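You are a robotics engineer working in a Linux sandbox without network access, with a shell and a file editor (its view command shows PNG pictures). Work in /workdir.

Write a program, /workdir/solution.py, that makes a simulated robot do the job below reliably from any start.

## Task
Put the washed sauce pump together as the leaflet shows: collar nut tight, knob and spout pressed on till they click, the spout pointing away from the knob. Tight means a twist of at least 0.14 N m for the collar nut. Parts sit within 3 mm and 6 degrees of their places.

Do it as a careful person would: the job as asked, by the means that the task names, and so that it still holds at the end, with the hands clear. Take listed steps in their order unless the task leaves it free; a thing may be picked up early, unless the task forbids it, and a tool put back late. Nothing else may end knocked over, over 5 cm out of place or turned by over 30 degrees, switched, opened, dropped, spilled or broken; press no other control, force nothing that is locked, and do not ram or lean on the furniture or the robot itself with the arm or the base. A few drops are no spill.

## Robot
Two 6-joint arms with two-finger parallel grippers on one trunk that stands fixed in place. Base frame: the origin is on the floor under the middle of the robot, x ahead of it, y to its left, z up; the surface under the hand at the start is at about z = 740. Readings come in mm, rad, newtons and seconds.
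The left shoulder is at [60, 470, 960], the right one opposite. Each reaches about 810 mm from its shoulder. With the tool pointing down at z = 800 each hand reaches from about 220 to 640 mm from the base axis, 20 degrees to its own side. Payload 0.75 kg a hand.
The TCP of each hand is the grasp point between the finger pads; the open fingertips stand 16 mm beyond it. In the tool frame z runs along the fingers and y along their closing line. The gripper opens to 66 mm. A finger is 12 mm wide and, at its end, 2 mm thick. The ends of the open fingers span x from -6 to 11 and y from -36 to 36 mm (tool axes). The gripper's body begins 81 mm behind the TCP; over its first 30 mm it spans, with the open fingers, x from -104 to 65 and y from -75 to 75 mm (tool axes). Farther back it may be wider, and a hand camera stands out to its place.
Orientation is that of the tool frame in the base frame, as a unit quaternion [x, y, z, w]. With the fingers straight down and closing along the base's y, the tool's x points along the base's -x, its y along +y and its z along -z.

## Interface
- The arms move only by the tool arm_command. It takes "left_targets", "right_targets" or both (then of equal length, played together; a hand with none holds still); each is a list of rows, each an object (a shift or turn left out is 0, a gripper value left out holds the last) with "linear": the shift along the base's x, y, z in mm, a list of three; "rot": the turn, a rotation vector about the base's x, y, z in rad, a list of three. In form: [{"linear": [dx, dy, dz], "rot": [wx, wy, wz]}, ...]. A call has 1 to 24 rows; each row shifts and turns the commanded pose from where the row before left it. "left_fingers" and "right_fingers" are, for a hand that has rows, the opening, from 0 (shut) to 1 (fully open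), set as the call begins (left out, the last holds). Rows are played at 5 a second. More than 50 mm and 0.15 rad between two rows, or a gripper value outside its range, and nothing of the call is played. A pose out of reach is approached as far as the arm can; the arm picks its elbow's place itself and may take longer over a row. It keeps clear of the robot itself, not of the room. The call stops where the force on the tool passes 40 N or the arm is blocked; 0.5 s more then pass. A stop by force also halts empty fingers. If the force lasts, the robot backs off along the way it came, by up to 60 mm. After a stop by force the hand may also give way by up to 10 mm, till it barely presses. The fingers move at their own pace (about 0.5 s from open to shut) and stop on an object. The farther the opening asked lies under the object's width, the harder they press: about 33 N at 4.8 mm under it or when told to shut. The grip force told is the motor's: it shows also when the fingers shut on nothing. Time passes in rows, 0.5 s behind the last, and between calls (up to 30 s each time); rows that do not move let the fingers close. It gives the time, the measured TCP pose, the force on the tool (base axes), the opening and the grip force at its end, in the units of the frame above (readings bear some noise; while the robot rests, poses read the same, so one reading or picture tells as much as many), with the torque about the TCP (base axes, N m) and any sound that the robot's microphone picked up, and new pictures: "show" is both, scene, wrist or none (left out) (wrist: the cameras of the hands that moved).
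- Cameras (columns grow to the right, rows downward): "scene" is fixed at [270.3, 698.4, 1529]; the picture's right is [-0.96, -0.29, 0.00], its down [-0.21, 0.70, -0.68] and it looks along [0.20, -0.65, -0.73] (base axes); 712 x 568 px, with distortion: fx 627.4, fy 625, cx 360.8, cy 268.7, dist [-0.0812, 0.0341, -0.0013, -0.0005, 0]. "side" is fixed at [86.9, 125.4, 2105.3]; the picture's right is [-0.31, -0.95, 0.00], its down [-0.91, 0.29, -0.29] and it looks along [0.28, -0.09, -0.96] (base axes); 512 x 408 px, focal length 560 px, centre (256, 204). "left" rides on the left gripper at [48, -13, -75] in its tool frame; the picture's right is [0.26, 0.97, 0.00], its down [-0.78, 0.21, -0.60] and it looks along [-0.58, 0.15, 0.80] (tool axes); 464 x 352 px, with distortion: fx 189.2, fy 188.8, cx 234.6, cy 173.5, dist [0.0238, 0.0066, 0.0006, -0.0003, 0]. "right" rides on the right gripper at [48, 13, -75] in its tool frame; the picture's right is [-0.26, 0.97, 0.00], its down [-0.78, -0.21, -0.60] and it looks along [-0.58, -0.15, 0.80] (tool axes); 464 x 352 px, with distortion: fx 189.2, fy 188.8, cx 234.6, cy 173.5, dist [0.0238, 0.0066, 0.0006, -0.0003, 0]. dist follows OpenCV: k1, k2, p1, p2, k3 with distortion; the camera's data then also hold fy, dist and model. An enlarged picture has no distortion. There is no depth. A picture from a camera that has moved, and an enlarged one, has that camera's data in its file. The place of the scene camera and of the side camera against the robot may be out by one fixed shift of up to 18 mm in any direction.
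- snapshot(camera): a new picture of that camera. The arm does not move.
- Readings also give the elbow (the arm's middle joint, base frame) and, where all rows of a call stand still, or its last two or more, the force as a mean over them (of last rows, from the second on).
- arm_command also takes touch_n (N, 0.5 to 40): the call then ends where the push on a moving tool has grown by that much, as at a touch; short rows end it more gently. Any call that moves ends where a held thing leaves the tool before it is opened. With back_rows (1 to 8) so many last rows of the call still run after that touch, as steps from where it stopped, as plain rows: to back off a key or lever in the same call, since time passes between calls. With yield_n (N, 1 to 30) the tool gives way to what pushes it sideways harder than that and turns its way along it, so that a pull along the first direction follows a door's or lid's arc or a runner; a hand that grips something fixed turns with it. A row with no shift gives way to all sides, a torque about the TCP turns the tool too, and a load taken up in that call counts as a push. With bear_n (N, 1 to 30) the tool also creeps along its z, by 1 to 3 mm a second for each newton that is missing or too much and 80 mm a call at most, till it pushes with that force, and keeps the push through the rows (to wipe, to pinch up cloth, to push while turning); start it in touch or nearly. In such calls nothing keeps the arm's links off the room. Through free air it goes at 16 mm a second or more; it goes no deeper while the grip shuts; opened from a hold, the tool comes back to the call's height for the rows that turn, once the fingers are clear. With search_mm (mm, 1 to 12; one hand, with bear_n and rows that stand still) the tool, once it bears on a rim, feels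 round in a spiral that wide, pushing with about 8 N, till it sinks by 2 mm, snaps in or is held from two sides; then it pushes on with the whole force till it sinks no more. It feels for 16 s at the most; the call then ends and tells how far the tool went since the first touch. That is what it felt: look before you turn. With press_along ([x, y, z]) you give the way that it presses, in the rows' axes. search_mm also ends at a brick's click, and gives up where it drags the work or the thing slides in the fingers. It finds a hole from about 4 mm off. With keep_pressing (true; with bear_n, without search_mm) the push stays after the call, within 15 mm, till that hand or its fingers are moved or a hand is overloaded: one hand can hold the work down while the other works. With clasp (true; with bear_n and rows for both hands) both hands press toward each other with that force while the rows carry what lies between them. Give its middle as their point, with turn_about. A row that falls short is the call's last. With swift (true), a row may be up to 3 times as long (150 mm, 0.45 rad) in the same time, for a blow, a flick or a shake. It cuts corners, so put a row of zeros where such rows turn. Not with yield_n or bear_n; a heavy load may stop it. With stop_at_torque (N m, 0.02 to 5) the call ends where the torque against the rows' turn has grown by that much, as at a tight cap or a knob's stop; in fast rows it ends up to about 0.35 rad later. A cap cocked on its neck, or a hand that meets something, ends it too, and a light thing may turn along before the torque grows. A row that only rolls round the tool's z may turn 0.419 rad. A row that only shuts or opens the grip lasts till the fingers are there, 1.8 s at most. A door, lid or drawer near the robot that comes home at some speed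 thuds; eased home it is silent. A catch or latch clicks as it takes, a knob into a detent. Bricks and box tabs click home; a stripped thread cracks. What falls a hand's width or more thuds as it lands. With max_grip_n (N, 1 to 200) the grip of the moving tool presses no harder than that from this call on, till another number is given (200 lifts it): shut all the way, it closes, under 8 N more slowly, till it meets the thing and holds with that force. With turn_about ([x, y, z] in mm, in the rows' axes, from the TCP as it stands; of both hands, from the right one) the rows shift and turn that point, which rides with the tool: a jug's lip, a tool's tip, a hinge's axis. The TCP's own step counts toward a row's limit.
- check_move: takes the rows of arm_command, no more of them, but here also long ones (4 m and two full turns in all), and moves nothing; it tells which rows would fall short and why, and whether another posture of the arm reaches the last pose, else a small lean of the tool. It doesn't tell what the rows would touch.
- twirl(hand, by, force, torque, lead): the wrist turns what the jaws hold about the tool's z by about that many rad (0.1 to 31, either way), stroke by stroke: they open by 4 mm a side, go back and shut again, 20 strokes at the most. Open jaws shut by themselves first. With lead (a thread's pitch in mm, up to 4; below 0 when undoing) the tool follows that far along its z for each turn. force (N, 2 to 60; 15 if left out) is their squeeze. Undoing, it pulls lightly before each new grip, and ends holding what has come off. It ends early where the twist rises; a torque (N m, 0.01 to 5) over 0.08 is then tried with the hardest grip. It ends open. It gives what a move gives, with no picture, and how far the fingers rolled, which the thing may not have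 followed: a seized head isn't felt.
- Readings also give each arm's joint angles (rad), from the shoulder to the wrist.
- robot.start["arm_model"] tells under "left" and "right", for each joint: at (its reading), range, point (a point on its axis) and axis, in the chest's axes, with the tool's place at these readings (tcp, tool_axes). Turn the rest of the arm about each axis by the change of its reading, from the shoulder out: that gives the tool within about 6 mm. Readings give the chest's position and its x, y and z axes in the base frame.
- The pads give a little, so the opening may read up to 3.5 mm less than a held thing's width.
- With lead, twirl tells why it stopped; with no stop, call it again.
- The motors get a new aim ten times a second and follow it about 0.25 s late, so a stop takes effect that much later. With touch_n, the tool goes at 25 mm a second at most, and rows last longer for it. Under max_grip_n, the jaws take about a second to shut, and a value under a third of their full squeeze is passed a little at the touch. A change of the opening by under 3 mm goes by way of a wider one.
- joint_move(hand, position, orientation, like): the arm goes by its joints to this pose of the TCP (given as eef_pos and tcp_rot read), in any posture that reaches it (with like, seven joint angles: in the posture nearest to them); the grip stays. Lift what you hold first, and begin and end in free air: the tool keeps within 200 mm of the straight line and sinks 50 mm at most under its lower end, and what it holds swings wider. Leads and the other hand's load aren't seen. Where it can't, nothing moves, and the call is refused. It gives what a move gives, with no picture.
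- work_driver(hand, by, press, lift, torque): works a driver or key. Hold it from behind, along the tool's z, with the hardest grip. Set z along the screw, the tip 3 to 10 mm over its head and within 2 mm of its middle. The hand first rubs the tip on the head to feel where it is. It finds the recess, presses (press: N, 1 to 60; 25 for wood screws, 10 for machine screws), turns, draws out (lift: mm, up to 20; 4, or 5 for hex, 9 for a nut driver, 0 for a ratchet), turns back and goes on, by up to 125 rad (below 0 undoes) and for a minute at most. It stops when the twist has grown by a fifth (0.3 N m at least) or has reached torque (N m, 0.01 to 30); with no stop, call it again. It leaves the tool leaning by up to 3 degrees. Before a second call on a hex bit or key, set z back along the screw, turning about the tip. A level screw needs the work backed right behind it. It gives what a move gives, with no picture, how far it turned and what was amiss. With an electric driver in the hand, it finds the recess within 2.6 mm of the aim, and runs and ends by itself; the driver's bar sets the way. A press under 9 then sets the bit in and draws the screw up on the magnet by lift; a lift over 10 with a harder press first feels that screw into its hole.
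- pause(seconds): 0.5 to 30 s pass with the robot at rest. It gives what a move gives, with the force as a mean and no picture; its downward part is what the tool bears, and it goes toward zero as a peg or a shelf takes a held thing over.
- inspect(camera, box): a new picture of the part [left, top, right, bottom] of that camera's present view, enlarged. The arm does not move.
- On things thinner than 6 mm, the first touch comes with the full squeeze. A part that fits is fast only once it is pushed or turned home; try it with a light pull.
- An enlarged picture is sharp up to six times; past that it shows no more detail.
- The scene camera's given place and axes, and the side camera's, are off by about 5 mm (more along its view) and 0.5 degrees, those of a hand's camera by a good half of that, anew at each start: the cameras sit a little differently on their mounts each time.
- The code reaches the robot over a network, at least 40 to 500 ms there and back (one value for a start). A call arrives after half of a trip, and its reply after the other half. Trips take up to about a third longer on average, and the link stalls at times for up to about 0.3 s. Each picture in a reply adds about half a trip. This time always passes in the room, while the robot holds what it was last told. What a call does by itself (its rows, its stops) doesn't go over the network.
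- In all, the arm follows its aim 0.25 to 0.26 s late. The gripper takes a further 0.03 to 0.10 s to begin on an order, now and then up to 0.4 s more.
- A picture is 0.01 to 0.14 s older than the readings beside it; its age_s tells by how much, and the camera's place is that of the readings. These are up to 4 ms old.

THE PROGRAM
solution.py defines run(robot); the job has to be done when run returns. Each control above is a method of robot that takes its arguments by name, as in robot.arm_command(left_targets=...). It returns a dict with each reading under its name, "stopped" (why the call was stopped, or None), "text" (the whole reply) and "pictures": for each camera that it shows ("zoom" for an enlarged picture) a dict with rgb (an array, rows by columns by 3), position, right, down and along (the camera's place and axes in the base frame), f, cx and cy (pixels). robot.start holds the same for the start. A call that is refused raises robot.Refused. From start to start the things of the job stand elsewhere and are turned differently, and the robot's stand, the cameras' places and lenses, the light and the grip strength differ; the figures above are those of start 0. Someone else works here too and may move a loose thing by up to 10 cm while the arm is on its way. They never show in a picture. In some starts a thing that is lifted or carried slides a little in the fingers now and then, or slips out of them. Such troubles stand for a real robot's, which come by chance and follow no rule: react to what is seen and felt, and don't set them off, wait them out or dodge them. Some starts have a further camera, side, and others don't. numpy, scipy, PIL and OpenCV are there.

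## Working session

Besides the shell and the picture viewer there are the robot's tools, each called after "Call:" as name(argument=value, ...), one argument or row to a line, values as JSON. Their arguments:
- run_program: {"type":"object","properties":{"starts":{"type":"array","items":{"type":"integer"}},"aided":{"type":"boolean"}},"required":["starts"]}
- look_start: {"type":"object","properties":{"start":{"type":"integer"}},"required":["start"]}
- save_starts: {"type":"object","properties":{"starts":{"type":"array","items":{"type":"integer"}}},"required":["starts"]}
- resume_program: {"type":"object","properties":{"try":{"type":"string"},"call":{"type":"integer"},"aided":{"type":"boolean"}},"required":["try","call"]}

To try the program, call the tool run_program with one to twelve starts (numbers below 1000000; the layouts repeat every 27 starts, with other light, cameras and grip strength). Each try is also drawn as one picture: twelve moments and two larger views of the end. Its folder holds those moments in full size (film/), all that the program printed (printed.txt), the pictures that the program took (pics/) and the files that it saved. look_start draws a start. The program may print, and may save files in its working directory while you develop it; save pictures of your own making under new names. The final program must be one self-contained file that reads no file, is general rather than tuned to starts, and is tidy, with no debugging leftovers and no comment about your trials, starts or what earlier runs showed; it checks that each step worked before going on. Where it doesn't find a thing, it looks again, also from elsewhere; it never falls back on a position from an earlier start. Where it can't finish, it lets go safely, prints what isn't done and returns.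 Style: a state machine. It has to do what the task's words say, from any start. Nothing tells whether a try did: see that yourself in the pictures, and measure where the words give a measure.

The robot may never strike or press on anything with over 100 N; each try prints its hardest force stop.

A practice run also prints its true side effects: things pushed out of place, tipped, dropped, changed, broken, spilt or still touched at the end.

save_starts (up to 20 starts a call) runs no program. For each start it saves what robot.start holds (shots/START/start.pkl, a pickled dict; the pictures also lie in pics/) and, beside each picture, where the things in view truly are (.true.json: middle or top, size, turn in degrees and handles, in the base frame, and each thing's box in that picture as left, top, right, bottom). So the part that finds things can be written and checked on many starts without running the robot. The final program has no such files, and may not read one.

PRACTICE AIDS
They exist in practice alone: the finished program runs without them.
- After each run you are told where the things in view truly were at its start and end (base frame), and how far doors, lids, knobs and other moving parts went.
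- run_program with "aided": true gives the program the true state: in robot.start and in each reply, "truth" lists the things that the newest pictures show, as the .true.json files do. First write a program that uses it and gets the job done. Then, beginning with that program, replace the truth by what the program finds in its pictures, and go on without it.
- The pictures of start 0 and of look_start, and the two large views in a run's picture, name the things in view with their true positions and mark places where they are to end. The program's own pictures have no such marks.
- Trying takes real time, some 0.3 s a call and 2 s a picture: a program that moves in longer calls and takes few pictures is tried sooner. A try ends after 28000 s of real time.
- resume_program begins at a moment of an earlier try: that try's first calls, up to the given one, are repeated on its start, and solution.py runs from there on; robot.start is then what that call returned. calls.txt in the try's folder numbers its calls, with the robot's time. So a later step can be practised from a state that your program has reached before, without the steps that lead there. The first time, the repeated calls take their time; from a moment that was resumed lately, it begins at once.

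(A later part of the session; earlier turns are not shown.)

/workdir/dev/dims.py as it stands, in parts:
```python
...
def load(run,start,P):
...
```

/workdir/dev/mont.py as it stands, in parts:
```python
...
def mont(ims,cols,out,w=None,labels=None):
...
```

```bash
cd /workdir && cat dev/h.py dev/rp.py dev/lg dev/show.py dev/t_plan.py dev/build.py dev/ed.py dev/off.py dev/lib.py dev/t_find.py; cat dev/cfg.json; ls runs shots v | head -120
```

```text
import pickle,time,os,json,re,traceback,types
np.set_printoptions(precision=1,suppress=True,linewidth=220)
_G=globals()
class _Pk(pickle.Pickler):
    def persistent_id(self,o):
        if isinstance(o,Spy): return 'robot'
        if isinstance(o,Shape): return ('F',FINGERS.index(o)) if o in FINGERS else [k for k,v in _G.items() if v is o][0]
        if isinstance(o,type) and _G.get(o.__name__) is o and o.__module__==Job.__module__: return o.__name__
def _load(f,robot):
    u=type('U',(pickle.Unpickler,),dict(persistent_load=lambda s,k: robot if k=='robot' else FINGERS[k[1]] if isinstance(k,tuple) else _G[k]))(open(f,'rb'));return u.load()
def overlay(view,things,scale=1.5):
    im=(255*(view.rgb[:,:,::-1]/255)**.65).astype(np.uint8);scale=min(scale,1400/im.shape[1])
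    im=cv2.warpAffine(im,np.array([[scale,0,0],[0,scale,0.]]),tuple((view.size*scale).astype(int)),flags=cv2.INTER_CUBIC)
    for l in outlines([view],things,160):
        for p,b in zip(l.pixels()[0],l.border): cv2.circle(im,tuple(int(x) for x in p*scale*16),14,(0,0,255) if b else (255,255,0),-1,cv2.LINE_AA,4)
    return im
class Spy:
    def __init__(s,robot,n=0,out='.',rec=None):
        s.r,s.n,s.out,s.rec,s.views,s.job,s.truth,s.t=robot,n,out,rec,[],None,{},0;s.start=robot and robot.start
        for d in('ck','rec','dbg'): os.makedirs(f'{out}/{d}',exist_ok=True)
        s.log=open(f'{out}/log.txt','w');_G['SPY']=s
    def flush(s):
        for n,v in s.views:
            if s.job and s.job.scene: cv2.imwrite(f'{s.out}/dbg/{n:03d}.jpg',overlay(v,s.job.scene.things+[f for a in s.job.arms for f in a.fingers if v.eye is a.eye]))
            if s.job and s.job.scene: pickle.dump(dict(eye=v.eye.T,things=[(getattr(t,'name','board'),t.T,t.parent is v.eye.parent) for t in s.job.scene.things],fingers=[f.T for a in s.job.arms for f in a.fingers if v.eye is a.eye]),open(f'{s.out}/dbg/{n:03d}.pkl','wb'))
        s.views=[]
    def __getattr__(s,name):
        if name.startswith('__'): raise AttributeError(name)
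        if name=='Refused': return s.r.Refused if s.r else ZeroDivisionError
        def call(**k):
            if name not in('inspect','snapshot'): s.flush()
            s.n+=1
            if s.rec:
                nm,k0,r=pickle.load(open(f'{s.rec}/rec/{s.n:03d}.pkl','rb'))
                if nm!=name: raise SystemExit(f'replay diverged at {s.n}: {name} vs {nm}')
            else:
                r=getattr(s.r,name)(**k);pickle.dump((name,k,dict(r)),open(f'{s.out}/rec/{s.n:03d}.pkl','wb'))
            s.t=r.get('t',s.t)
            if r.get('truth'): s.truth=r['truth']
            odd=[l for l in r.get('text','').split('\n') if l and not re.match(r'(t|left_\w+|right_\w+|\w+_joint angles|chest \w+):|.*picture|.*of its own|.*joints allow|taken|.*mean force',l)]
            if odd: P('   !',' / '.join(odd)[:300])
            return r
        return call
def P(*a): print(f'{SPY.n:3d}',*[f'{x:.2f}' if isinstance(x,float) else x for x in a],file=SPY.log,flush=True)
def st(a,b): s=step_to(a,b);return f'{s[:3]}{s[3:]/DEG}'
def _wrap(owner,name):
    def deco(f):
        old=_G[name] if owner is None else getattr(owner,name)
        new=functools.wraps(old)(lambda *a,**k: f(old,*a,**k))
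        _G.__setitem__(name,new) if owner is None else setattr(owner,name,new)
    return deco
for _n in('whole','close_up','mosaic'):
    @_wrap(Camera,_n)
    def _(old,*a,**k): v=old(*a,**k);SPY.views.append((SPY.n,v));return v
@_wrap(None,'track')
def _(old,views,things,m,*a,**k): T=m.T;r=old(views,things,m,*a,**k);P('   track',m.name,r,st(T,m.T));return r
@_wrap(Worker,'orient')
def _(old,A): T=A.hand.T;v=old(A);P('   orient',support([v],[t for t in A.scene.things if t is not A.held]),st(T,A.hand.T),'at',A.hand.T[:3,3].round(),'pitch %.0f'%(pitch(A.hand.T)/DEG));return v
@_wrap(Worker,'find_fingers')
def _(old,A,v): T=A.eye.local;old(A,v);P('   fingers',support([v],A.fingers),st(T,A.eye.local))
@_wrap(Scene,'fit_loose')
def _(old,S,views,p,T,*a):
    r=old(S,views,p,T,*a)
    if a: P('   loose',p.name,r,st(T,p.T))
    return r
@_wrap(Scene,'find')
def _(old,S,views,p,*a,**k): r=old(S,views,p,*a,**k);P('   find',p.name,r and evidence(views,p)[0],r and p.middle.round());return r
@_wrap(Arm,'settle')
def _(old,A,goal,*a,**k): n=SPY.n;old(A,goal,*a,**k);P('   settle',SPY.n-n,step_to(A.hand.T,goal)[:3])
@_wrap(Arm,'grip')
def _(old,A,*a,**k): T=A.hand.T;old(A,*a,**k);P('   grip',A.width,A.reply[A.name+'_grasp_force'],step_to(T,A.hand.T)[:3],'F',A.force)
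@_wrap(Worker,'lower')
def _(old,A,*a,**k): r=old(A,*a,**k);P('   lower',r,'F',A.force);return r
@_wrap(Worker,'twist')
def _(old,A):
    r=old(A);T={t['name'].split()[-1]:t for t in SPY.truth};P('   twist',r,A.torque[2],*[f"{k} {T[k]['foot_top_z'][0]:.0f} y{T[k]['yaw']:.0f}" for k in('nut','jar') if k in T],A.scene.nut.local[2,3]);return r
@_wrap(Arm,'follow')
def _(old,A,*a,**k):
    old(A,*a,**k)
    if A.exerts[2]<-3.5: P('   push',A.exerts[2],A.hand.T[:3,3],A.force,A.torque)
def true_stack():
    tr=SPY.truth;tr=tr if isinstance(tr,list) else []
    j=[t for t in tr if t['name']=='sauce jar']
    if j: P('   TRUE',j[0]['centre'],j[0]['yaw'],*[f"| {t['name'].split()[-1]} {(np.array(t['centre'][:2])-j[0]['centre'][:2]).astype(int)} z{t['foot_top_z'][0]:.0f} t{t['tilt']} y{t['yaw']:.0f}" for t in tr if t is not j[0] and 'board' not in t['name'] and abs(np.array(t['centre'][:2])-j[0]['centre'][:2]).max()<75 and t['foot_top_z'][0]>753])
def drive(job,cfg):
    SPY.job=job;t0=time.time();k=0
    try:
        while job.state:
            k+=1;name=job.state.__name__;part=job.steps[0].part.name if job.steps else ''
            _Pk(open(f'{SPY.out}/ck/{SPY.n:03d}_{name}.pkl','wb')).dump(job)
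            P(name.upper(),part,job.arm.name if job.arm else '','t=%.0f real=%.0f cpu=%.0f'%(SPY.t,time.time()-t0,time.process_time()))
            if re.match(cfg.get('stop','^$'),f'{name} {part}') or k>cfg.get('states',400): break
            job.advance();SPY.flush()
            if name in('plan','approach') and job.pick: P('   pick',job.pick.cost,job.pick.arm.name)
            if name.startswith('check'): true_stack()
        if cfg.get('then'): exec(open('/workdir/dev/'+cfg['then']).read(),dict(_G,job=job))
    except Exception: P(traceback.format_exc()[-900:]);print('FAILED')
    SPY.flush()
def run(robot):
    cfg=json.load(open('/workdir/dev/cfg.json'));cv2.setNumThreads(1)
    if cfg.get('resume'):
        f=cfg['resume'];job=_load(f,Spy(robot,int(os.path.basename(f).split('_')[0])))
        if cfg.get('patch'): exec(cfg['patch'],dict(_G,job=job))
    else:
        pickle.dump(dict(robot.start),open('start.pkl','wb'));job=Job(Spy(robot))
    drive(job,cfg)
import sys;sys.path.insert(0,'/workdir/dev')
import glob,os
for _f in sorted(glob.glob('/workdir/src/*.py'))+['/workdir/dev/h.py']: exec(compile(open(_f).read(),_f,'exec'))
from mont import mont
def rdir(r): return sorted(glob.glob(f'/workdir/runs/*{r}'))[-1]
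def replay(r,ck,out='/workdir/v/rp'):
    d=rdir(r);f=sorted(glob.glob(f'{d}/ck/{ck}*.pkl'))[0];job=_load(f,Spy(None,int(os.path.basename(f).split('_')[0]),out,d));SPY.job=job;return job
def rec(r,n): return pickle.load(open(f'{rdir(r)}/rec/{n:03d}.pkl','rb'))
def snap(r,n,d=None):
    "view and things as they were believed after picture n"
    S=pickle.load(open(f'{d or rdir(r)}/dbg/{n:03d}.pkl','rb'));shapes={p.name:p for p in make_parts()} if not hasattr(snap,'s') else snap.s;snap.s=shapes
    th=[]
    for name,T,held in S['things']:
        t=copy.copy(shapes[name]) if name in shapes else Thing(BOARD if name=='board' else LEAFLET);t.local=T;t.name=name;t.held=held;th.append(t)
    F=[Thing(s,T,None,1.2) for s,T in zip(FINGERS,S['fingers'])]
    for f in F: f.name='finger'
    v=View(list(rec(r,n)[2]['pictures'].values())[0],Thing(None,S['eye']),th+F);v.n=n;v.things={t.name:t for t in th};return v
def fitdims(samples,build,p,rounds=(10,8,6,5,4,3,3,3),fixed=(),known=spread(1.5,3)):
    "samples: (view,thing); build(dict)->Shape"
    from scipy.spatial import cKDTree
    keys=[k for k in p if k not in fixed];B=lambda p: build(types.SimpleNamespace(**p))
    for reach in rounds:
        S=B(p);E=[B(dict(p,**{k:p[k]+1e-4})).edge for k in keys];tr=[cKDTree(e) for e in E];L=[]
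        for v,t in samples:
            t.shape=S;l=outlines([v],[t],500)
            if not l: continue
            l=l[0];l.measure(reach);J=[]
            for e,k in zip(E,tr):
                d,j=k.query(l.points);J.append(dot(((e[j]-l.points)*1e4*(d<.01)[:,None])@t.T[:3,:3].T,l.pull))
            l.J=np.c_[l.lever(t),np.array(J).T];l.c=np.r_[6*len(L)+np.arange(6),np.arange(-len(keys),0)];L.append(l)
        N=6*len(L)+len(keys);step=np.zeros(N)
        for w in np.geomspace(.6*reach,max(.2*reach,.8),6):
            H=np.diag(np.r_[np.tile(np.diag(known),len(L)),np.ones(len(keys))/.5**2]);g=np.zeros(N)
            for l in L:
                t,wt=l.match(l.J@step[l.c],w);W=l.J.T*(wt/max(.6,w/2)**2);H[np.ix_(l.c,l.c)]+=W@l.J;g[l.c]+=W@t
            step=np.linalg.solve(H,g)
        for l in L: l.thing.T=nudge(l.thing.T,step[l.c[:6]])
        for k,x in zip(keys,step[-len(keys):]): p[k]+=x
    S=B(p)
    for v,t in samples: t.shape=S
    sd=np.sqrt(np.diag(inv(H)))[-len(keys):];print(' '.join(f'{k}={p[k]:.2f}'+'?'*int(s>.2) for k,s in zip(keys,sd)),np.mean([support([v],[t]) for v,t in samples]).round(2))
def crop(v,t,size=380,things=None):
    uv=v.project(apply(t.T,t.shape.touch))[0];c=(uv.min(0)+uv.max(0))/2;h=np.ptp(uv,axis=0).max()*.56;k=size/2/h
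    im=cv2.warpAffine((255*(v.rgb[:,:,::-1]/255)**.5).astype('uint8'),np.c_[np.eye(2)*k,(h-c)*k],(size,size),flags=cv2.INTER_CUBIC)
    for l in outlines([v],things or [t],200):
        for p,b in zip(l.pixels()[0],l.border): cv2.circle(im,tuple(int(x) for x in (p-c+h)*k*16),14,(0,0,255) if b else (255,255,0),-1,cv2.LINE_AA,4)
    return im
#!/bin/bash
# lg RUN from to [grep -v pattern]
d=$(ls -d /workdir/runs/*$1 | tail -1)
awk -v a=${2:-0} -v b=${3:-99999} '{if($1~/^[0-9]+$/)n=$1} n>=a&&n<=b' $d/log.txt | sed 's/  */ /g;s/\.0,/,/g;s/\[ /[/g;s/ \]/]/g;s/ real=.*//' | grep -Ev "${4:-ZZZZ}" | cut -c1-${W:-200}
import sys,glob,os;sys.path.insert(0,'/workdir/dev')
from mont import *
# show.py RUN cols w n n n  (r-prefixed numbers: raw picture)
d=sorted(glob.glob(f'/workdir/runs/*{sys.argv[1]}'))[-1] if not os.path.isdir(sys.argv[1]) else sys.argv[1]
def im(n):
    if n[0]=='r': return (255*(cv2.imread(glob.glob(f'{d}/pics/{int(n[1:]):03d}_*.png')[0])/255)**.65).astype('uint8')
    return cv2.imread(f'{d}/dbg/{int(n):03d}.jpg')
mont([im(n) for n in sys.argv[4:]],int(sys.argv[2]),'/workdir/v/a.png',int(sys.argv[3]),sys.argv[4:])
import sys,time; sys.path.insert(0,'/workdir/dev')
from off import *
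class R: pass
for s in map(int,sys.argv[1:]):
    S,V=surveyed(s);r=R();r.start=S;J=Job(r)
    f=f'/workdir/v/scene{s}.pkl'
    W=J.scene=Scene(V)
    if os.path.exists(f):
        for t,T in zip([W.leaflet]+W.parts,pickle.load(open(f,'rb'))): t.local=T
    else:
        W.find_leaflet(V)
        for p in W.parts: W.find(V,p)
        pickle.dump([t.local for t in [W.leaflet]+W.parts],open(f,'wb'))
    if W.jar.T[1,0]>0: W.jar.T=W.jar.T@about(2,np.pi)
    if s==0: W.knob.T=turn(np.pi*X,W.knob.middle)@W.knob.T
    J.steps=leaflet_steps(W);print('start',s,W.jar.T[:2,3])
    while J.steps:
        p=J.part;o=[];t0=time.time()
        for i in range(4):
            rt=Route(W,J.arms,p,J.steps[0].place,J.perches());k=rt.first();A=k.arm;H=p.T@k.twin@k.grasp
            A.hand.T=H;p.parent=A.hand;p.local=inv(k.grasp);A.width=k.width
            c,pl,tw=rt.next_place(A);H2=pl.pose(-1)@tw@k.grasp
            o.append(f"{A.name[0]} {k.cost:.1f} {pitch(H)/DEG:.0f}>{pitch(H2)/DEG:.0f} ({c:.1f})")
            p.parent=None;p.T=pl.pose(-1)
            if pl is J.steps[0].place: break
        p.parent=J.steps[0].place.base;p.local=J.steps[0].seat;J.steps.pop(0)
        if len(o)>1 or k.cost>4: print(f'  {p.name[-6:]:6} {time.time()-t0:.1f}s',' | '.join(o))
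import glob,sys
s='\n\n'.join(open(f).read() for f in sorted(glob.glob('/workdir/src/*.py')))
for f in sys.argv[1:]: s+='\n\n'+open(f'/workdir/dev/{f}.py').read()
open('/workdir/solution.py','w').write(s)
compile(s,'solution.py','exec');print(len(s.splitlines()),'lines')
def sub(f,*pairs):
    f='/workdir/'+f;s=open(f).read()
    for a,b in zip(pairs[::2],pairs[1::2]):
        assert a in s,(f,a);s=s.replace(a,b)
    open(f,'w').write(s)
def cut(f,a,b,new):
    "replace from a up to (not including) b; b None: to the end"
    f='/workdir/'+f;s=open(f).read();i=s.index(a);j=len(s) if b is None else s.index(b,i+1)
    open(f,'w').write(s[:i]+new+s[j:])
from lib import *
def truth(s):
    th={}
    for f in glob.glob(f'/workdir/shots/{s%27}/pics/*.true.json')+glob.glob(f'/workdir/shots/{s}/pics/*.true.json'):
        for t in json.load(open(f))['things']: th[t['name'],tuple(t['centre'])]=t
    return list(th.values())
def surveyed(s,cams=('scene','side')):
    d=pickle.load(open(glob.glob(f'/workdir/runs/008_start{s}/data.pkl')[0],'rb'));S=d['start']
    return S,[View(d['D'][c],Thing(None,told_pose(S['pictures'][c]))) for c in cams]
import glob,pickle,sys,time,json,os
sys.path.insert(0,'/workdir/dev')
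for _f in sorted(glob.glob('/workdir/src/*.py')): exec(compile(open(_f).read(),_f,'exec'))
from mont import mont
np.set_printoptions(precision=2,suppress=True,linewidth=200)
def draw(view,things,scale=1,gain=1.5,crop=False,most=900):
    im=np.clip(view.rgb[:,:,::-1].astype(float)*gain,0,255).astype(np.uint8)
    ls=outlines([view],things,most);o=np.zeros(2)
    if crop and ls:
        uv=np.vstack([l.pixels()[0] for l in ls if crop is True or l.thing is crop] or [np.array([[0,0],view.size])]);c=(uv.min(0)+uv.max(0))/2;h=(uv.max(0)-uv.min(0)).max()/2*1.15+4
        o=c-h;size=(int(scale),int(scale));scale=scale/(2*h)
    else: size=tuple((view.size*scale).astype(int))
    im=cv2.warpAffine(im,np.array([[scale,0,-o[0]*scale],[0,scale,-o[1]*scale]]),size,flags=cv2.INTER_CUBIC)
    for l in ls:
        for p,b in zip(l.pixels()[0],l.border):
            cv2.circle(im,tuple(int(x) for x in (p-o)*scale*16),10,(0,0,255) if b else (255,255,0),-1,cv2.LINE_AA,4)
    return im
import sys,time; sys.path.insert(0,'/workdir/dev')
from off import *
cams=sys.argv[1].split(',');ims=[]
for s in map(int,sys.argv[2:]):
    S,V=surveyed(s,cams);t0=time.time();W=Scene(V);tr=truth(s);B=shift([t for t in tr if 'board' in t['name']][0]['centre'][:2]+[752])@inv(W.board.T)
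    W.find_leaflet(V);o=[f"leaf {None if W.leaflet.local is None else support(V,[W.leaflet]).round(2)}"]
    for p in W.parts:
        t1=time.time();ok=W.find(V,p);n=p.name.split()[-1]
        if ok:
            e=min(norm(apply(B,p.middle)-t['centre']) for t in tr if t['name'].endswith(n))
        o.append(f"{n[:4]} {'%.0f'%e if ok else 'MISS'} {p.score:.2f}")
    print(s,'%.0fs'%(time.time()-t0),' | '.join(o),flush=True)
    ims.append(draw(V[0],W.things,1,1.1))
    cv2.imwrite(f'v/s{s}.png',ims[-1])
{"resume":"/workdir/runs/012_start0/ck/195_release.pkl","patch":"S=job.scene;S.plunger.local=shift((-25,0,71));job.steps=leaflet_steps(S)[6:];job.place=job.steps[0].place;S.knob.T=turn(np.pi*X,S.knob.middle)@S.knob.T"}
runs:
002_start0
003_start0
005_start2
006_start2
006_start32
007_start2
008_start0
008_start10
008_start12
008_start14
008_start15
008_start4
008_start5
008_start9
009_start0
010_start0
011_start0
012_start0
013_start0
014_start0
015_start0

shots:
0
1
10
1027
1029
1031
1033
1035
1037
1039
1041
1043
11
12
13
14
15
16
17
18
19
2
27
27000
27012
28
29
3
30
31
32
4
5
54
55
6
7
8
81
9

v:
1.txt
2.txt
a.png
b.png
rp
s0.png
s10.png
s12.png
s14.png
s15.png
s4.png
s5.png
s9.png
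scene0.pkl
scene10.pkl
scene12.pkl
scene14.pkl
scene15.pkl
scene4.pkl
scene5.pkl
scene9.pkl
```

View /workdir/start0/pics/000_scene.png

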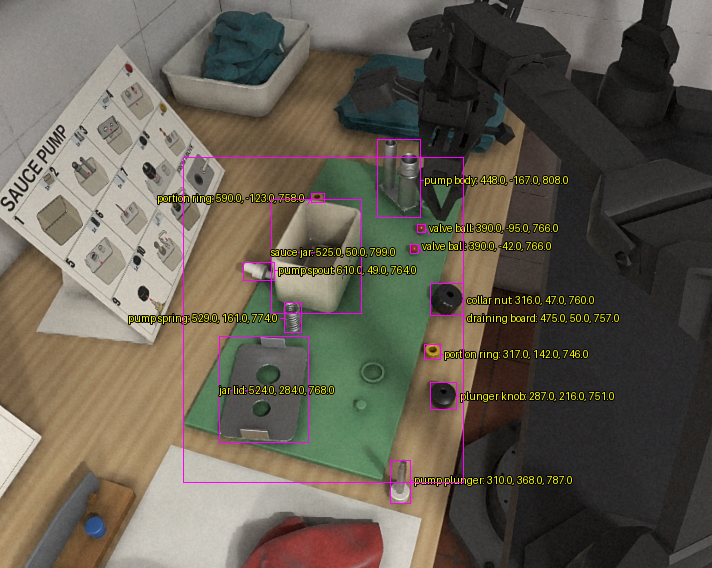

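```bash
cd /workdir && ls runs/002_start0/pics runs/003_start0/pics runs/008_start4 runs/008_start4/pics pics logs | head -80; cat dev/mont.py; python3 - <<'E'
import json,glob
for s in [0,1,2]:
    d=json.load(open(glob.glob(f'/workdir/shots/{s}/pics/*scene*.true.json')[0]))
    for t in d['things']: print(s,{k:v for k,v in t.items() if k!='box'})
    print({k:v for k,v in d.items() if k!='things'})
    break
E
```

```text
logs:

pics:

runs/002_start0/pics:
000_left.json
000_left.png
000_right.json
000_right.png
000_scene.json
000_scene.png
000_side.json
000_side.png
001_zoom.json
001_zoom.png
002_zoom.json
002_zoom.png
003_zoom.json
003_zoom.png
004_zoom.json
004_zoom.png
005_zoom.json
005_zoom.png
006_zoom.json
006_zoom.png
007_zoom.json
007_zoom.png
008_zoom.json
008_zoom.png

runs/003_start0/pics:
000_left.json
000_left.png
000_right.json
000_right.png
000_scene.json
000_scene.png
000_side.json
000_side.png
001_left.json
001_left.png
003_left.json
003_left.png
004_zoom.json
004_zoom.png
005_zoom.json
005_zoom.png
006_zoom.json
006_zoom.png
007_zoom.json
007_zoom.png
008_zoom.json
008_zoom.png
009_zoom.json
009_zoom.png
010_zoom.json
010_zoom.png
011_zoom.json
011_zoom.png
012_zoom.json
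012_zoom.png
014_zoom.json
014_zoom.png
015_zoom.json
015_zoom.png
016_zoom.json
016_zoom.png

runs/008_start4:
calls.txt
data.pkl
film
film.png
log.txt
pics
printed.txt
solution.py

runs/008_start4/pics:
000_left.json
import sys,cv2,numpy as np
def mont(ims,cols,out,w=None,labels=None):
    ims=[cv2.imread(i) if isinstance(i,str) else i for i in ims]
    if w: ims=[cv2.resize(i,(w,int(i.shape[0]*w/i.shape[1])),interpolation=cv2.INTER_AREA if w<i.shape[1] else cv2.INTER_CUBIC) for i in ims]
    H=max(i.shape[0] for i in ims);W=max(i.shape[1] for i in ims)
    rows=(len(ims)+cols-1)//cols
    M=np.zeros((rows*H,cols*W,3),np.uint8)
    for k,i in enumerate(ims):
        if i.ndim==2: i=cv2.cvtColor(i,cv2.COLOR_GRAY2BGR)
        i=i.copy()
        if labels: cv2.putText(i,str(labels[k]),(3,14),0,0.5,(0,255,255),1)
        M[k//cols*H:k//cols*H+i.shape[0],k%cols*W:k%cols*W+i.shape[1]]=i
    cv2.imwrite(out,M)
if __name__=='__main__':
    out,cols,w=sys.argv[1],int(sys.argv[2]),int(sys.argv[3])
    fs=sys.argv[4:]
    mont(fs,cols,out,w or None,[f.split('/')[1][-8:]+':'+f.split('/')[-1][:-4] for f in fs])
0 {'name': 'pump body', 'centre': [448.0, -167.0, 808.0], 'size': [88.0, 39.0, 112.0], 'yaw': -40.0, 'tilt': 0, 'foot_top_z': [752.0, 864.0]}
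0 {'name': 'jar lid', 'centre': [524.0, 284.0, 768.0], 'size': [152.0, 102.0, 32.0], 'yaw': 103.0, 'tilt': 0, 'foot_top_z': [752.0, 784.0]}
0 {'name': 'valve ball', 'centre': [390.0, -42.0, 766.0], 'size': [14.0, 14.0, 14.0], 'yaw': 90.0, 'tilt': 0, 'foot_top_z': [759.0, 773.0]}
0 {'name': 'valve ball', 'centre': [390.0, -95.0, 766.0], 'size': [14.0, 14.0, 14.0], 'yaw': 90.0, 'tilt': 0, 'foot_top_z': [759.0, 773.0]}
0 {'name': 'pump spring', 'centre': [529.0, 161.0, 774.0], 'size': [24.0, 23.0, 45.0], 'yaw': 3.0, 'tilt': 0, 'foot_top_z': [752.0, 797.0]}
0 {'name': 'pump plunger', 'centre': [310.0, 368.0, 787.0], 'size': [25.0, 25.0, 94.0], 'yaw': 118.0, 'tilt': 0, 'foot_top_z': [740.0, 834.0]}
0 {'name': 'portion ring', 'centre': [590.0, -123.0, 758.0], 'size': [22.0, 21.0, 12.0], 'yaw': -50.0, 'tilt': 0, 'foot_top_z': [752.0, 764.0]}
0 {'name': 'portion ring', 'centre': [317.0, 142.0, 746.0], 'size': [22.0, 21.0, 12.0], 'yaw': 1.0, 'tilt': 0, 'foot_top_z': [740.0, 752.0]}
0 {'name': 'collar nut', 'centre': [316.0, 47.0, 760.0], 'size': [45.0, 45.0, 28.0], 'yaw': -180.0, 'tilt': 18, 'foot_top_z': [740.0, 780.0]}
0 {'name': 'plunger knob', 'centre': [287.0, 216.0, 751.0], 'size': [36.0, 36.0, 22.0], 'yaw': -90.0, 'tilt': 180, 'foot_top_z': [740.0, 762.0]}
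0 {'name': 'pump spout', 'centre': [610.0, 49.0, 764.0], 'size': [88.0, 24.0, 68.0], 'yaw': -89.0, 'tilt': 103, 'foot_top_z': [744.0, 783.0]}
0 {'name': 'sauce jar', 'centre': [525.0, 50.0, 799.0], 'size': [150.0, 100.0, 95.0], 'yaw': -90.0, 'tilt': 0, 'foot_top_z': [752.0, 847.0]}
0 {'name': 'draining board', 'centre': [475.0, 50.0, 757.0], 'size': [620.0, 280.0, 34.0], 'yaw': -90.0, 'tilt': 0, 'foot_top_z': [740.0, 774.0]}
{'time_s': 0.0}
```

```bash
cd /workdir && python3 dev/mont.py v/a.png 3 600 runs/002_start0/pics/00[1-6]_zoom.png; python3 - <<'E'
import sys;sys.path.insert(0,'/workdir/dev')
from mont import *
ims=[cv2.imread(f'/workdir/shots/{s}/pics/000_scene.png')[100:540,130:560] for s in range(20)]
mont(ims,5,'/workdir/v/b.png',390,list(range(20)))
E
```

```text
(no output)
```

View /workdir/v/a.png

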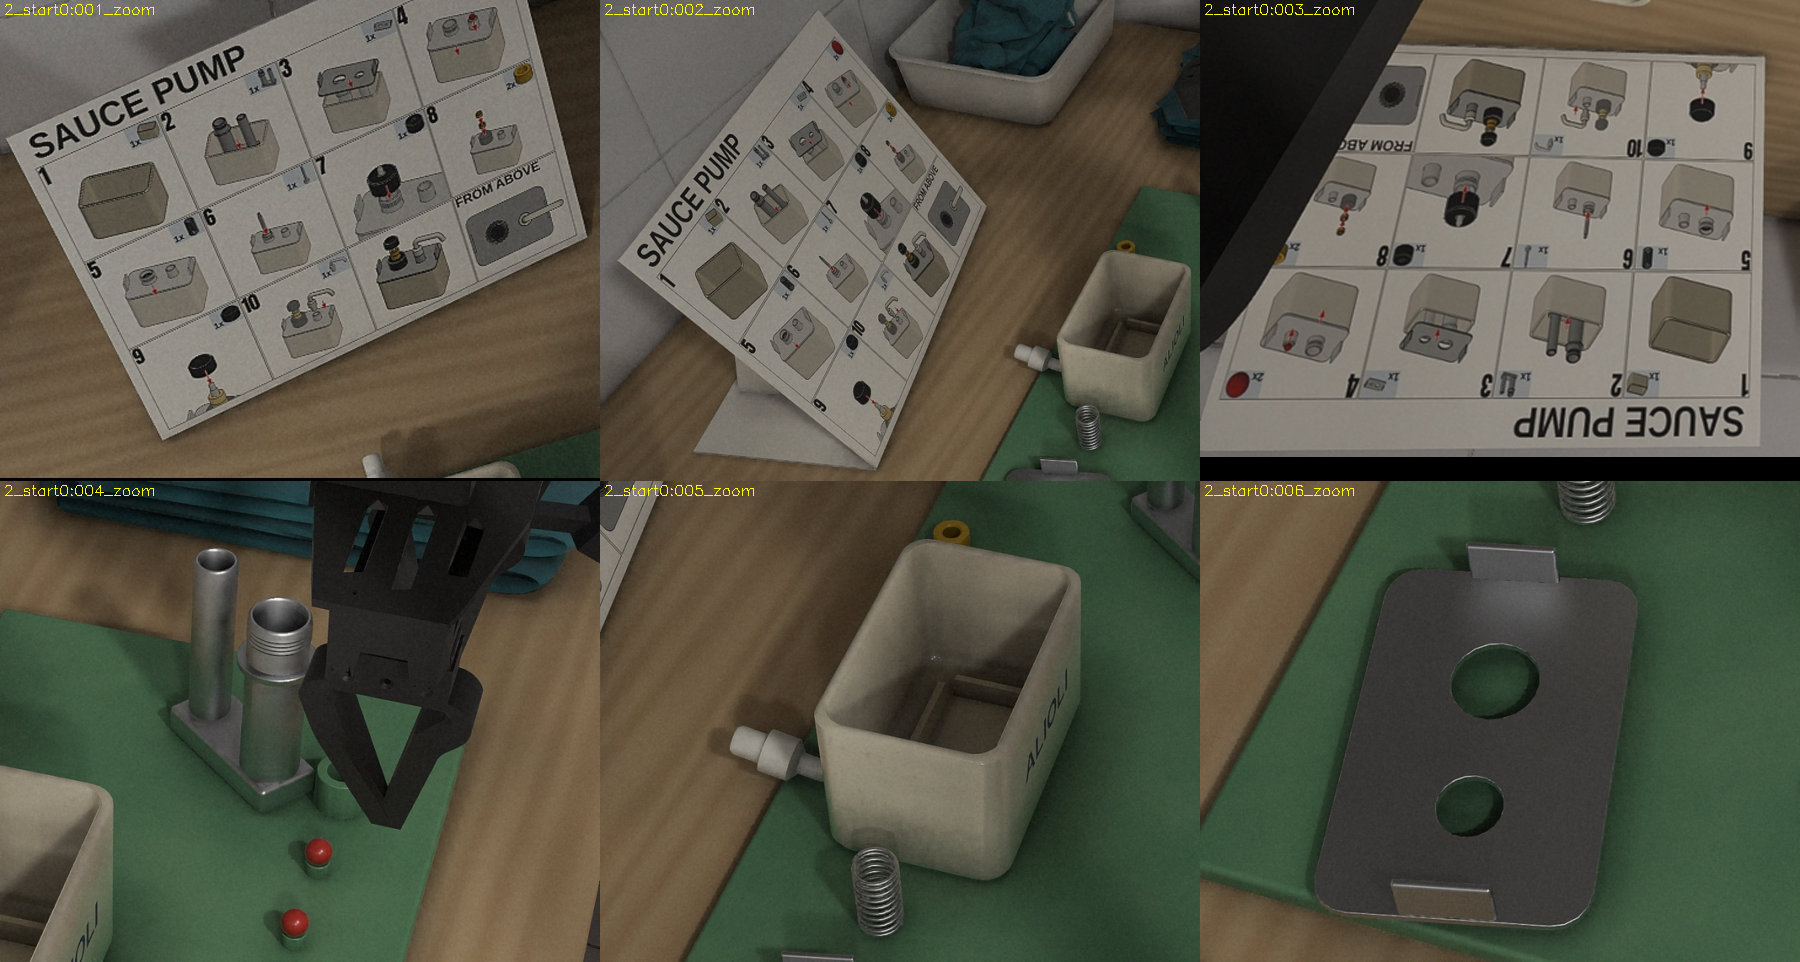

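View /workdir/v/b.png

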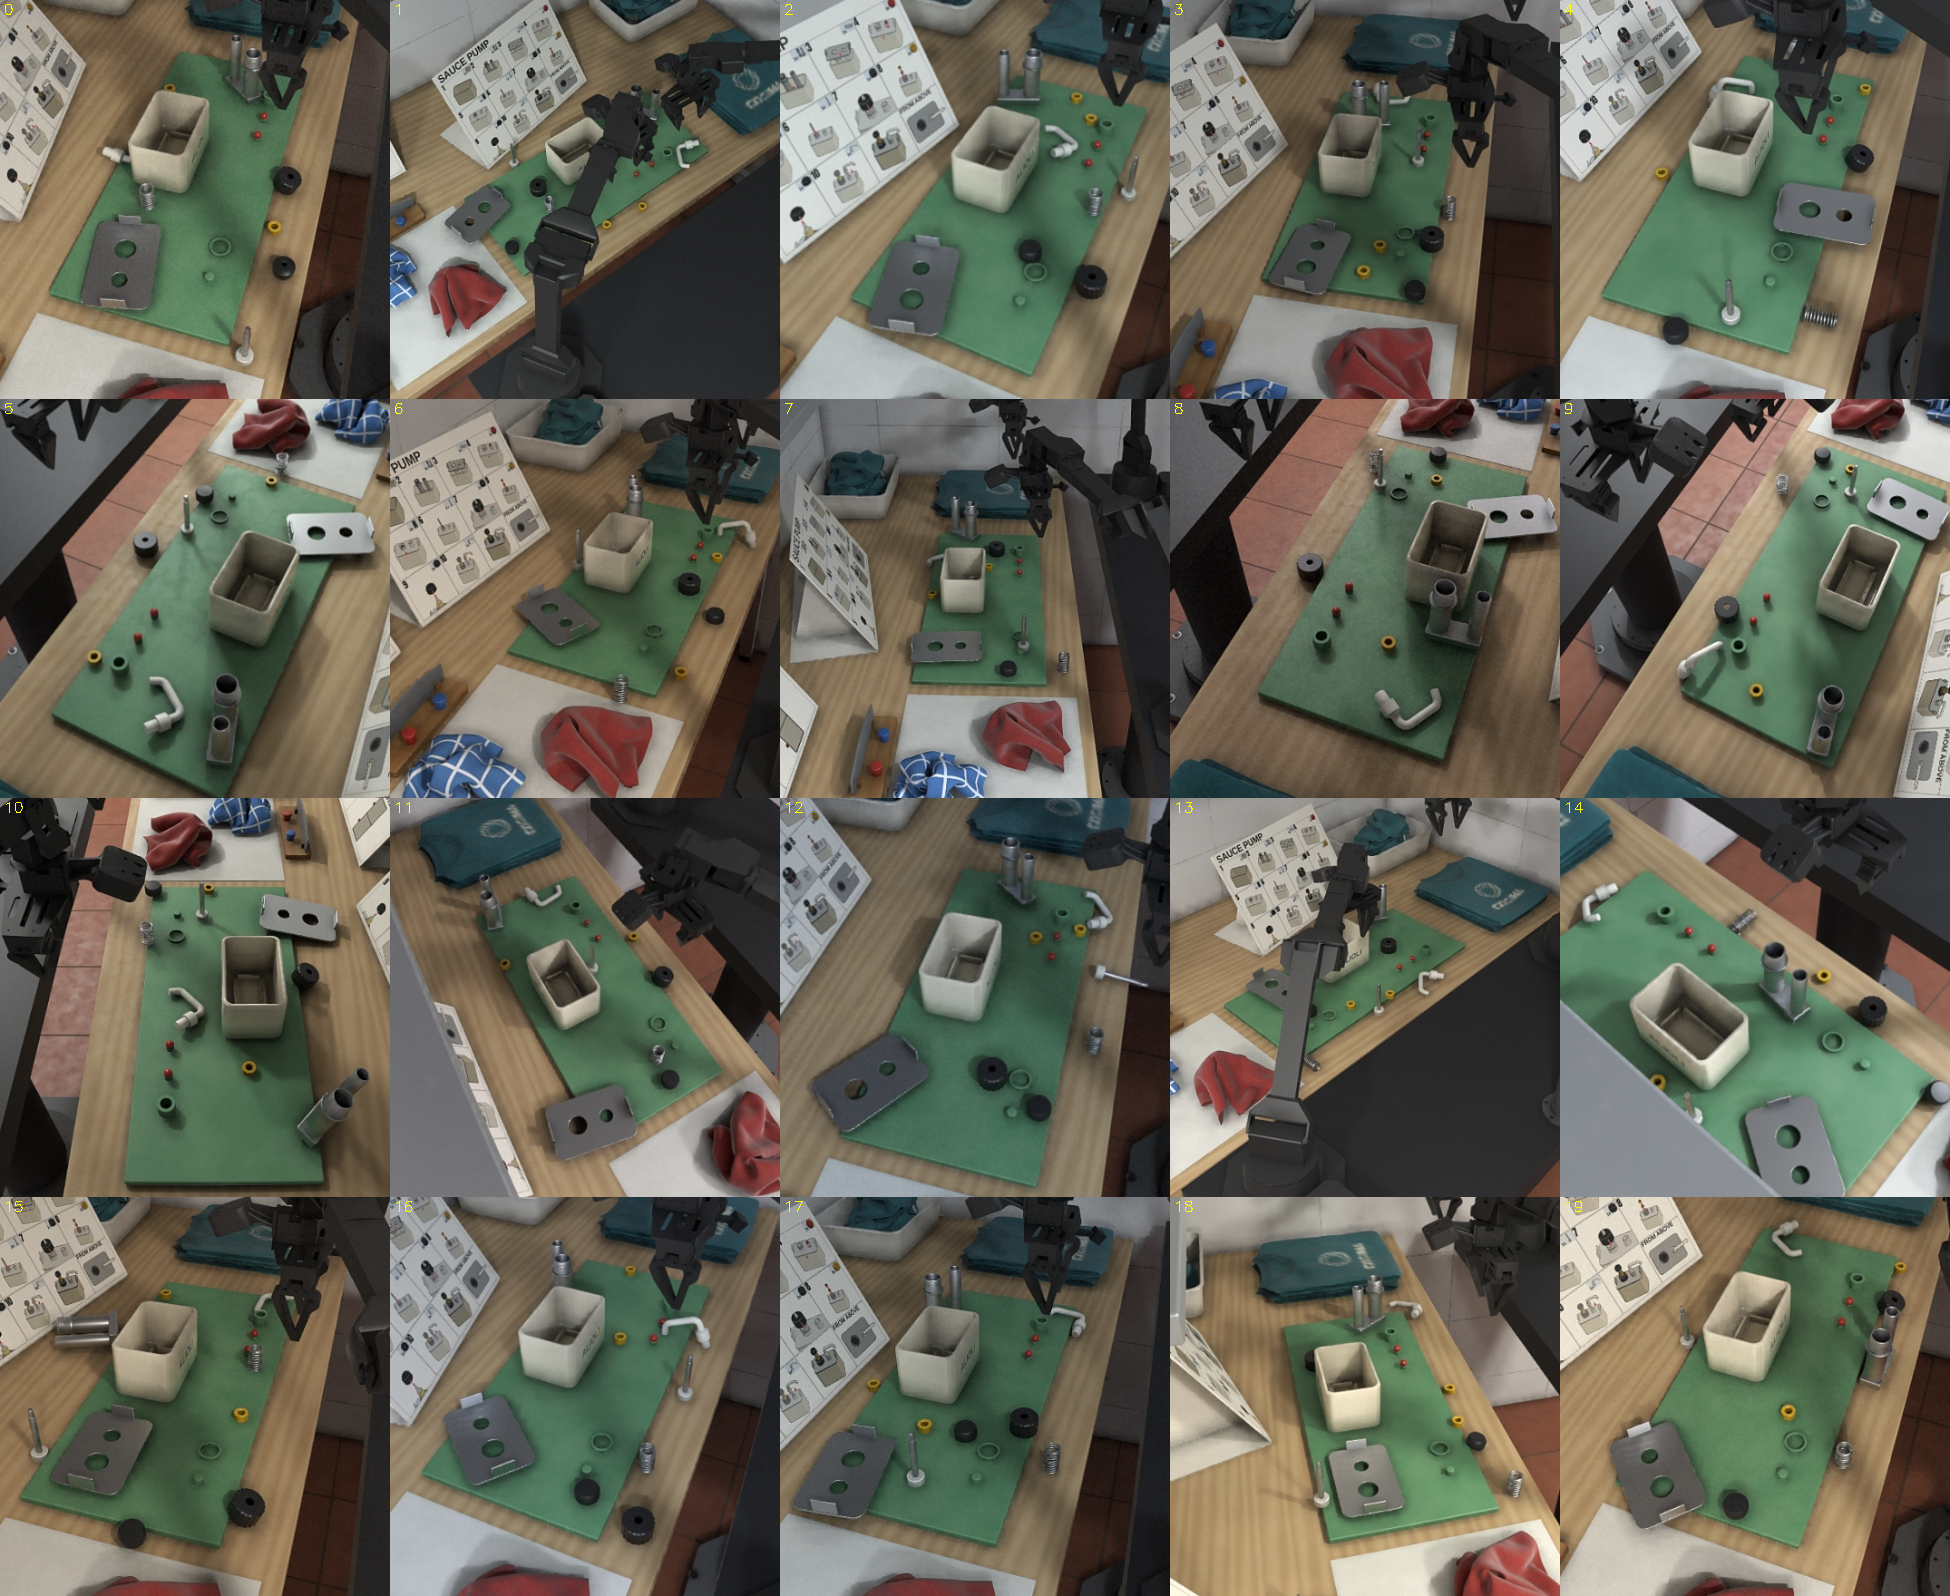

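```bash
cd /workdir && grep -E "CHECK|RELEASE|APPROACH|TAKE|TRUE" runs/012_start0/log.txt runs/015_start0/log.txt | sed 's/ t=.*//;s/runs.//;s/_start0.log.txt//' | cut -c1-260; python3 - <<'E'
import pickle,glob
for r in('012','015'):
  for f in sorted(glob.glob(f'/workdir/runs/{r}_start0/rec/*.pkl')):
    n,k,x=pickle.load(open(f,'rb'))
    if x.get('heard') or x.get('stopped'): print(f[-24:],n,repr(x.get('heard')),repr(x.get('stopped')))
print(x.keys())
E
```

```text
012: 15 APPROACH pump body 
012: 20 TAKE pump body right
012: 49 RELEASE pump body right
012: 51 CHECK pump body right
012: 52    TRUE [525.0, 50.0, 799.0] -90.00 | body [0 1] z760 t0 y-90
012: 52 APPROACH lid right
012: 61 TAKE lid left
012: 78 RELEASE lid left
012: 80 CHECK lid left
012: 81    TRUE [525.0, 50.0, 799.0] -90.00 | body [0 1] z760 t0 y-90 | lid [-1 -1] z840 t0 y-91
012: 81 APPROACH ball left
012: 84 TAKE ball left
012:103 RELEASE ball left
012:105 CHECK ball left
012:106    TRUE [525.0, 50.0, 799.0] -90.00 | body [0 1] z760 t0 y-90 | lid [-1 -1] z840 t0 y-91 | ball [ 0 25] z777 t116 y-159
012:106 APPROACH ball left
012:109 TAKE ball left
012:125 RELEASE ball left
012:127 CHECK ball left
012:128    TRUE [525.0, 50.0, 799.0] -90.00 | body [0 1] z760 t0 y-90 | lid [-1 -1] z840 t0 y-91 | ball [  0 -30] z831 t23 y85 | ball [ 0 25] z777 t116 y-159
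012:128 APPROACH spring left
012:131 TAKE spring left
012:144 RELEASE spring left
012:146 CHECK spring left
012:147    TRUE [525.0, 50.0, 799.0] -90.00 | body [0 1] z760 t0 y-90 | lid [ 1 -1] z840 t0 y-90 | ball [  0 -30] z831 t23 y85 | ball [ 0 25] z777 t116 y-159 | spring [ 1 24] z786 t0 y73
012:147 APPROACH plunger left
012:150 TAKE plunger left
012:170 RELEASE plunger left
012:172 CHECK plunger left
012:173    TRUE [525.0, 50.0, 799.0] -90.00 | body [0 1] z760 t0 y-90 | lid [ 0 -1] z840 t0 y-90 | ball [  0 -30] z831 t23 y85 | ball [ 0 25] z777 t116 y-159 | spring [ 1 24] z786 t0 y73 | plunger [ 0 25] z831 t0 y1
012:173 APPROACH collar nut left
012:176 TAKE collar nut left
012:195 RELEASE collar nut left
015:195 RELEASE collar nut left
015:197 CHECK collar nut left
015:198    TRUE [525.0, 50.0, 799.0] -90.00 | body [0 1] z760 t0 y-90 | lid [ 0 -1] z840 t0 y-90 | plunger [ 0 25] z831 t0 y1 | nut [ 0 25] z858 t0 y-43
015:329 APPROACH ring left
015:332 TAKE ring left
015:343 RELEASE ring left
015:345 CHECK ring left
015:346    TRUE [522.0, 51.0, 799.0] -93.00 | body [0 2] z760 t0 y-94 | lid [0 1] z840 t0 y-94 | plunger [ 2 26] z831 t0 y-4 | ring [ 2 26] z878 t0 y-38 | nut [ 2 26] z851 t0 y-47
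015:346 APPROACH ring left
015:353 TAKE ring right
015:369 RELEASE ring right
015:371 CHECK ring right
015:372    TRUE [522.0, 51.0, 799.0] -93.00 | body [0 2] z760 t0 y-94 | lid [0 1] z840 t0 y-94 | plunger [ 2 26] z831 t0 y-3 | ring [ 2 26] z890 t0 y-84 | ring [ 3 26] z878 t0 y-40 | nut [ 2 26] z851 t0 y-47
015:372 APPROACH knob right
015:379 TAKE knob left
015:397 RELEASE knob left
015:399 APPROACH knob left
015:406 TAKE knob right
s/012_start0/rec/104.pkl arm_command 'thud' None
s/015_start0/rec/421.pkl arm_command 'snap' None
s/015_start0/rec/422.pkl arm_command None 'stopped in row 1 (right hand): the force on the tool passed its limit at 40 N (the readings are from after the stop); the commanded pose is now the measured one'
dict_keys(['stopped', 'text', 't', 'left_eef_pos', 'left_tcp_rot', 'left_wrist_force', 'left_ft_torque', 'left_gripper_width', 'left_grasp_force', 'left_joint angles', 'left_elbow', 'right_eef_pos', 'right_tcp_rot', 'right_wrist_force', 'right_ft_torque', 'right_gripper_width', 'right_grasp_force', 'right_joint angles', 'right_elbow', "right joints allow a turn about the tool's z of", 'chest position', 'chest axes', 'stops so far', 'stopped in row 1 (right hand)', 'truth', 'pictures'])
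```

```bash
cd /workdir && python3 dev/show.py 012_start0 4 480 52 61 r63 r68 81 r106 r128 r147 173 r194 r102 r143
```

```text
Traceback (most recent call last):
  File "/workdir/dev/show.py", line 8, in <module>
    mont([im(n) for n in sys.argv[4:]],int(sys.argv[2]),'/workdir/v/a.png',int(sys.argv[3]),sys.argv[4:])
          ~~^^^
  File "/workdir/dev/show.py", line 6, in im
    if n[0]=='r': return (255*(cv2.imread(glob.glob(f'{d}/pics/{int(n[1:]):03d}_*.png')[0])/255)**.65).astype('uint8')
                                          ~~~~~~~~~~~~~~~~~~~~~~~~~~~~~~~~~~~~~~~~~~~~~^^^
IndexError: list index out of range
```

View /workdir/v/a.png

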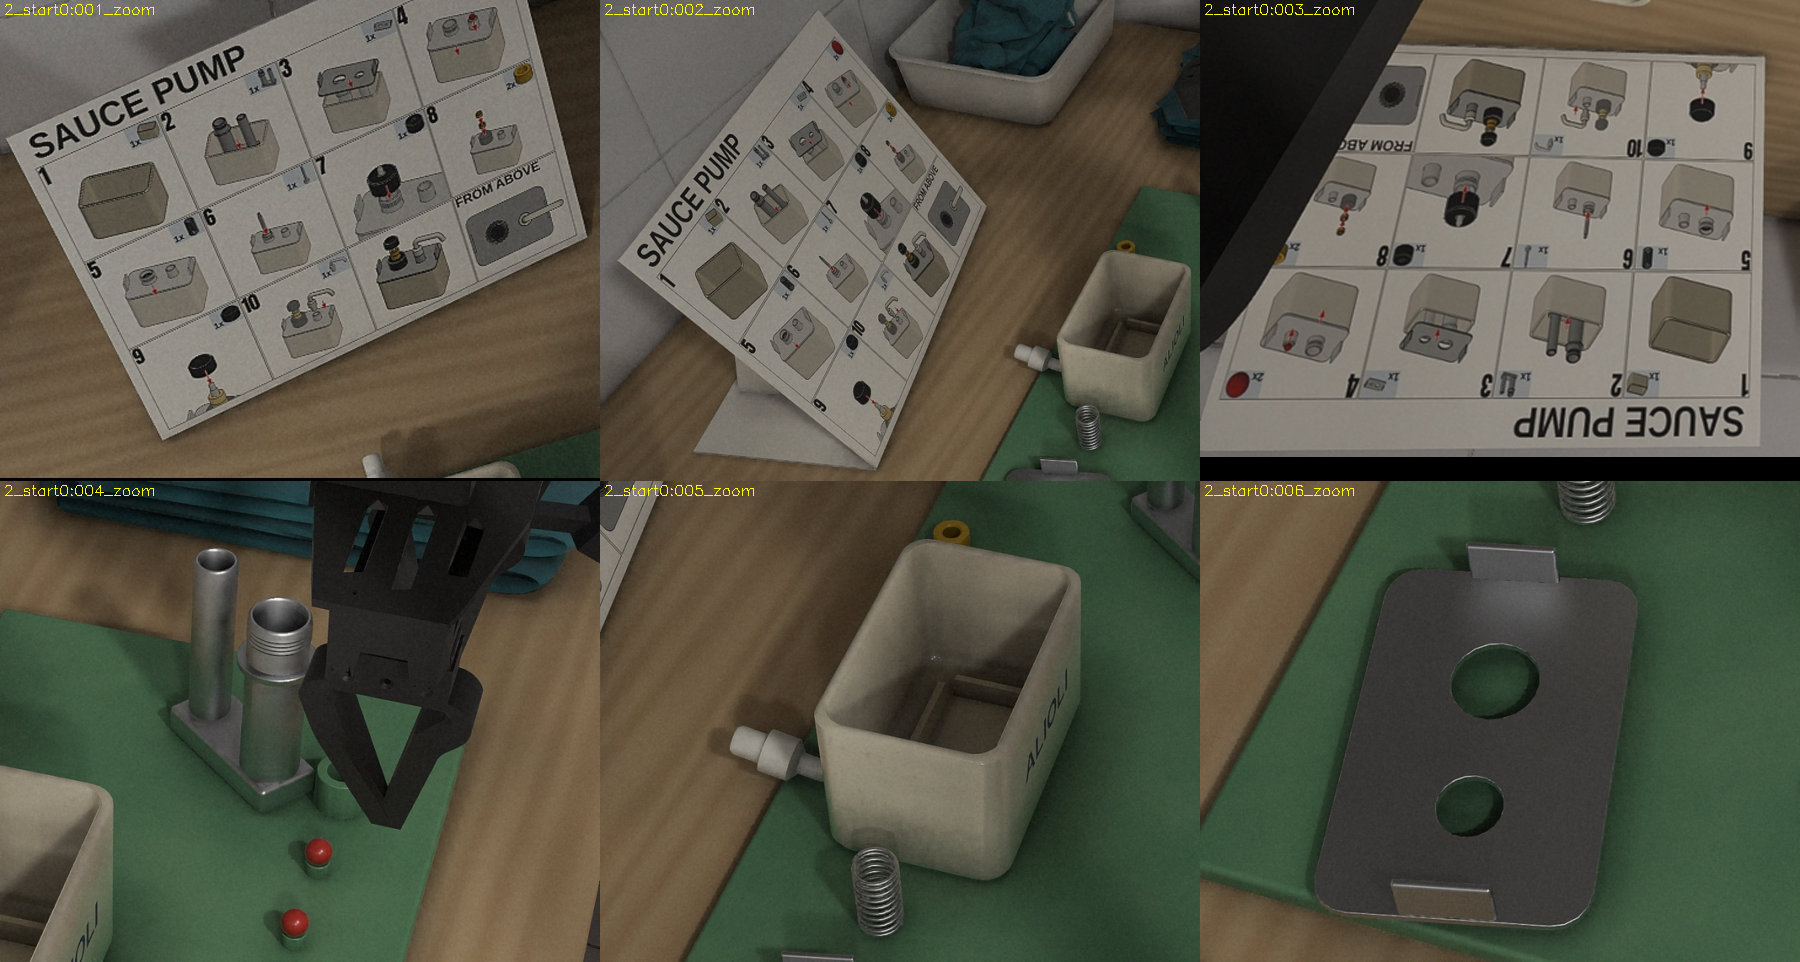

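```bash
cd /workdir && ls runs/012_start0/dbg | grep jpg | sed 's/.jpg//' | tr '\n' ' '; echo; ls runs/012_start0/dbg | grep -c pkl; ls runs/015_start0/dbg | grep pkl | sed 's/.pkl//' | tr '\n' ' '; python3 dev/show.py 012_start0 3 440 61 81 r106 r128 r147 173
```

```text
006 015 017 019 020 022 026 029 031 036 038 043 046 048 052 058 060 061 063 067 070 073 075 077 081 083 084 086 090 092 097 102 106 108 109 111 115 117 122 124 128 130 131 133 137 139 141 143 147 149 150 152 156 159 164 169 173 175 176 178 182 184 186 188 191 194 
0Traceback (most recent call last):
  File "/workdir/dev/show.py", line 8, in <module>
    mont([im(n) for n in sys.argv[4:]],int(sys.argv[2]),'/workdir/v/a.png',int(sys.argv[3]),sys.argv[4:])
          ~~^^^
  File "/workdir/dev/show.py", line 6, in im
    if n[0]=='r': return (255*(cv2.imread(glob.glob(f'{d}/pics/{int(n[1:]):03d}_*.png')[0])/255)**.65).astype('uint8')
                                          ~~~~~~~~~~~~~~~~~~~~~~~~~~~~~~~~~~~~~~~~~~~~~^^^
IndexError: list index out of range
```

```bash
cd /workdir && cat > dev/show.py <<'E'
import sys,glob,os,pickle;sys.path.insert(0,'/workdir/dev')
from mont import *
# show.py RUN cols w n n n  (r-prefixed numbers: raw picture; RUN:n for another run)
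def rd(r): return sorted(glob.glob(f'/workdir/runs/*{r}'))[-1] if not os.path.isdir(r) else r
def im(n):
    d=rd(n.split(':')[0] if ':' in n else sys.argv[1]);n=n.split(':')[-1]
    if n[0]=='r': return (255*(list(pickle.load(open(f'{d}/rec/{int(n[1:]):03d}.pkl','rb'))[2]['pictures'].values())[0]['rgb'][:,:,::-1]/255)**.65).astype('uint8')
    return cv2.imread(f'{d}/dbg/{int(n):03d}.jpg')
if os.path.exists('/workdir/v/a.png'): os.remove('/workdir/v/a.png')
mont([im(n) for n in sys.argv[4:]],int(sys.argv[2]),'/workdir/v/a.png',int(sys.argv[3]),sys.argv[4:])
E
python3 dev/show.py 012_start0 3 440 61 r67 r106 r128 r147 r194
```

```text
(no output)
```

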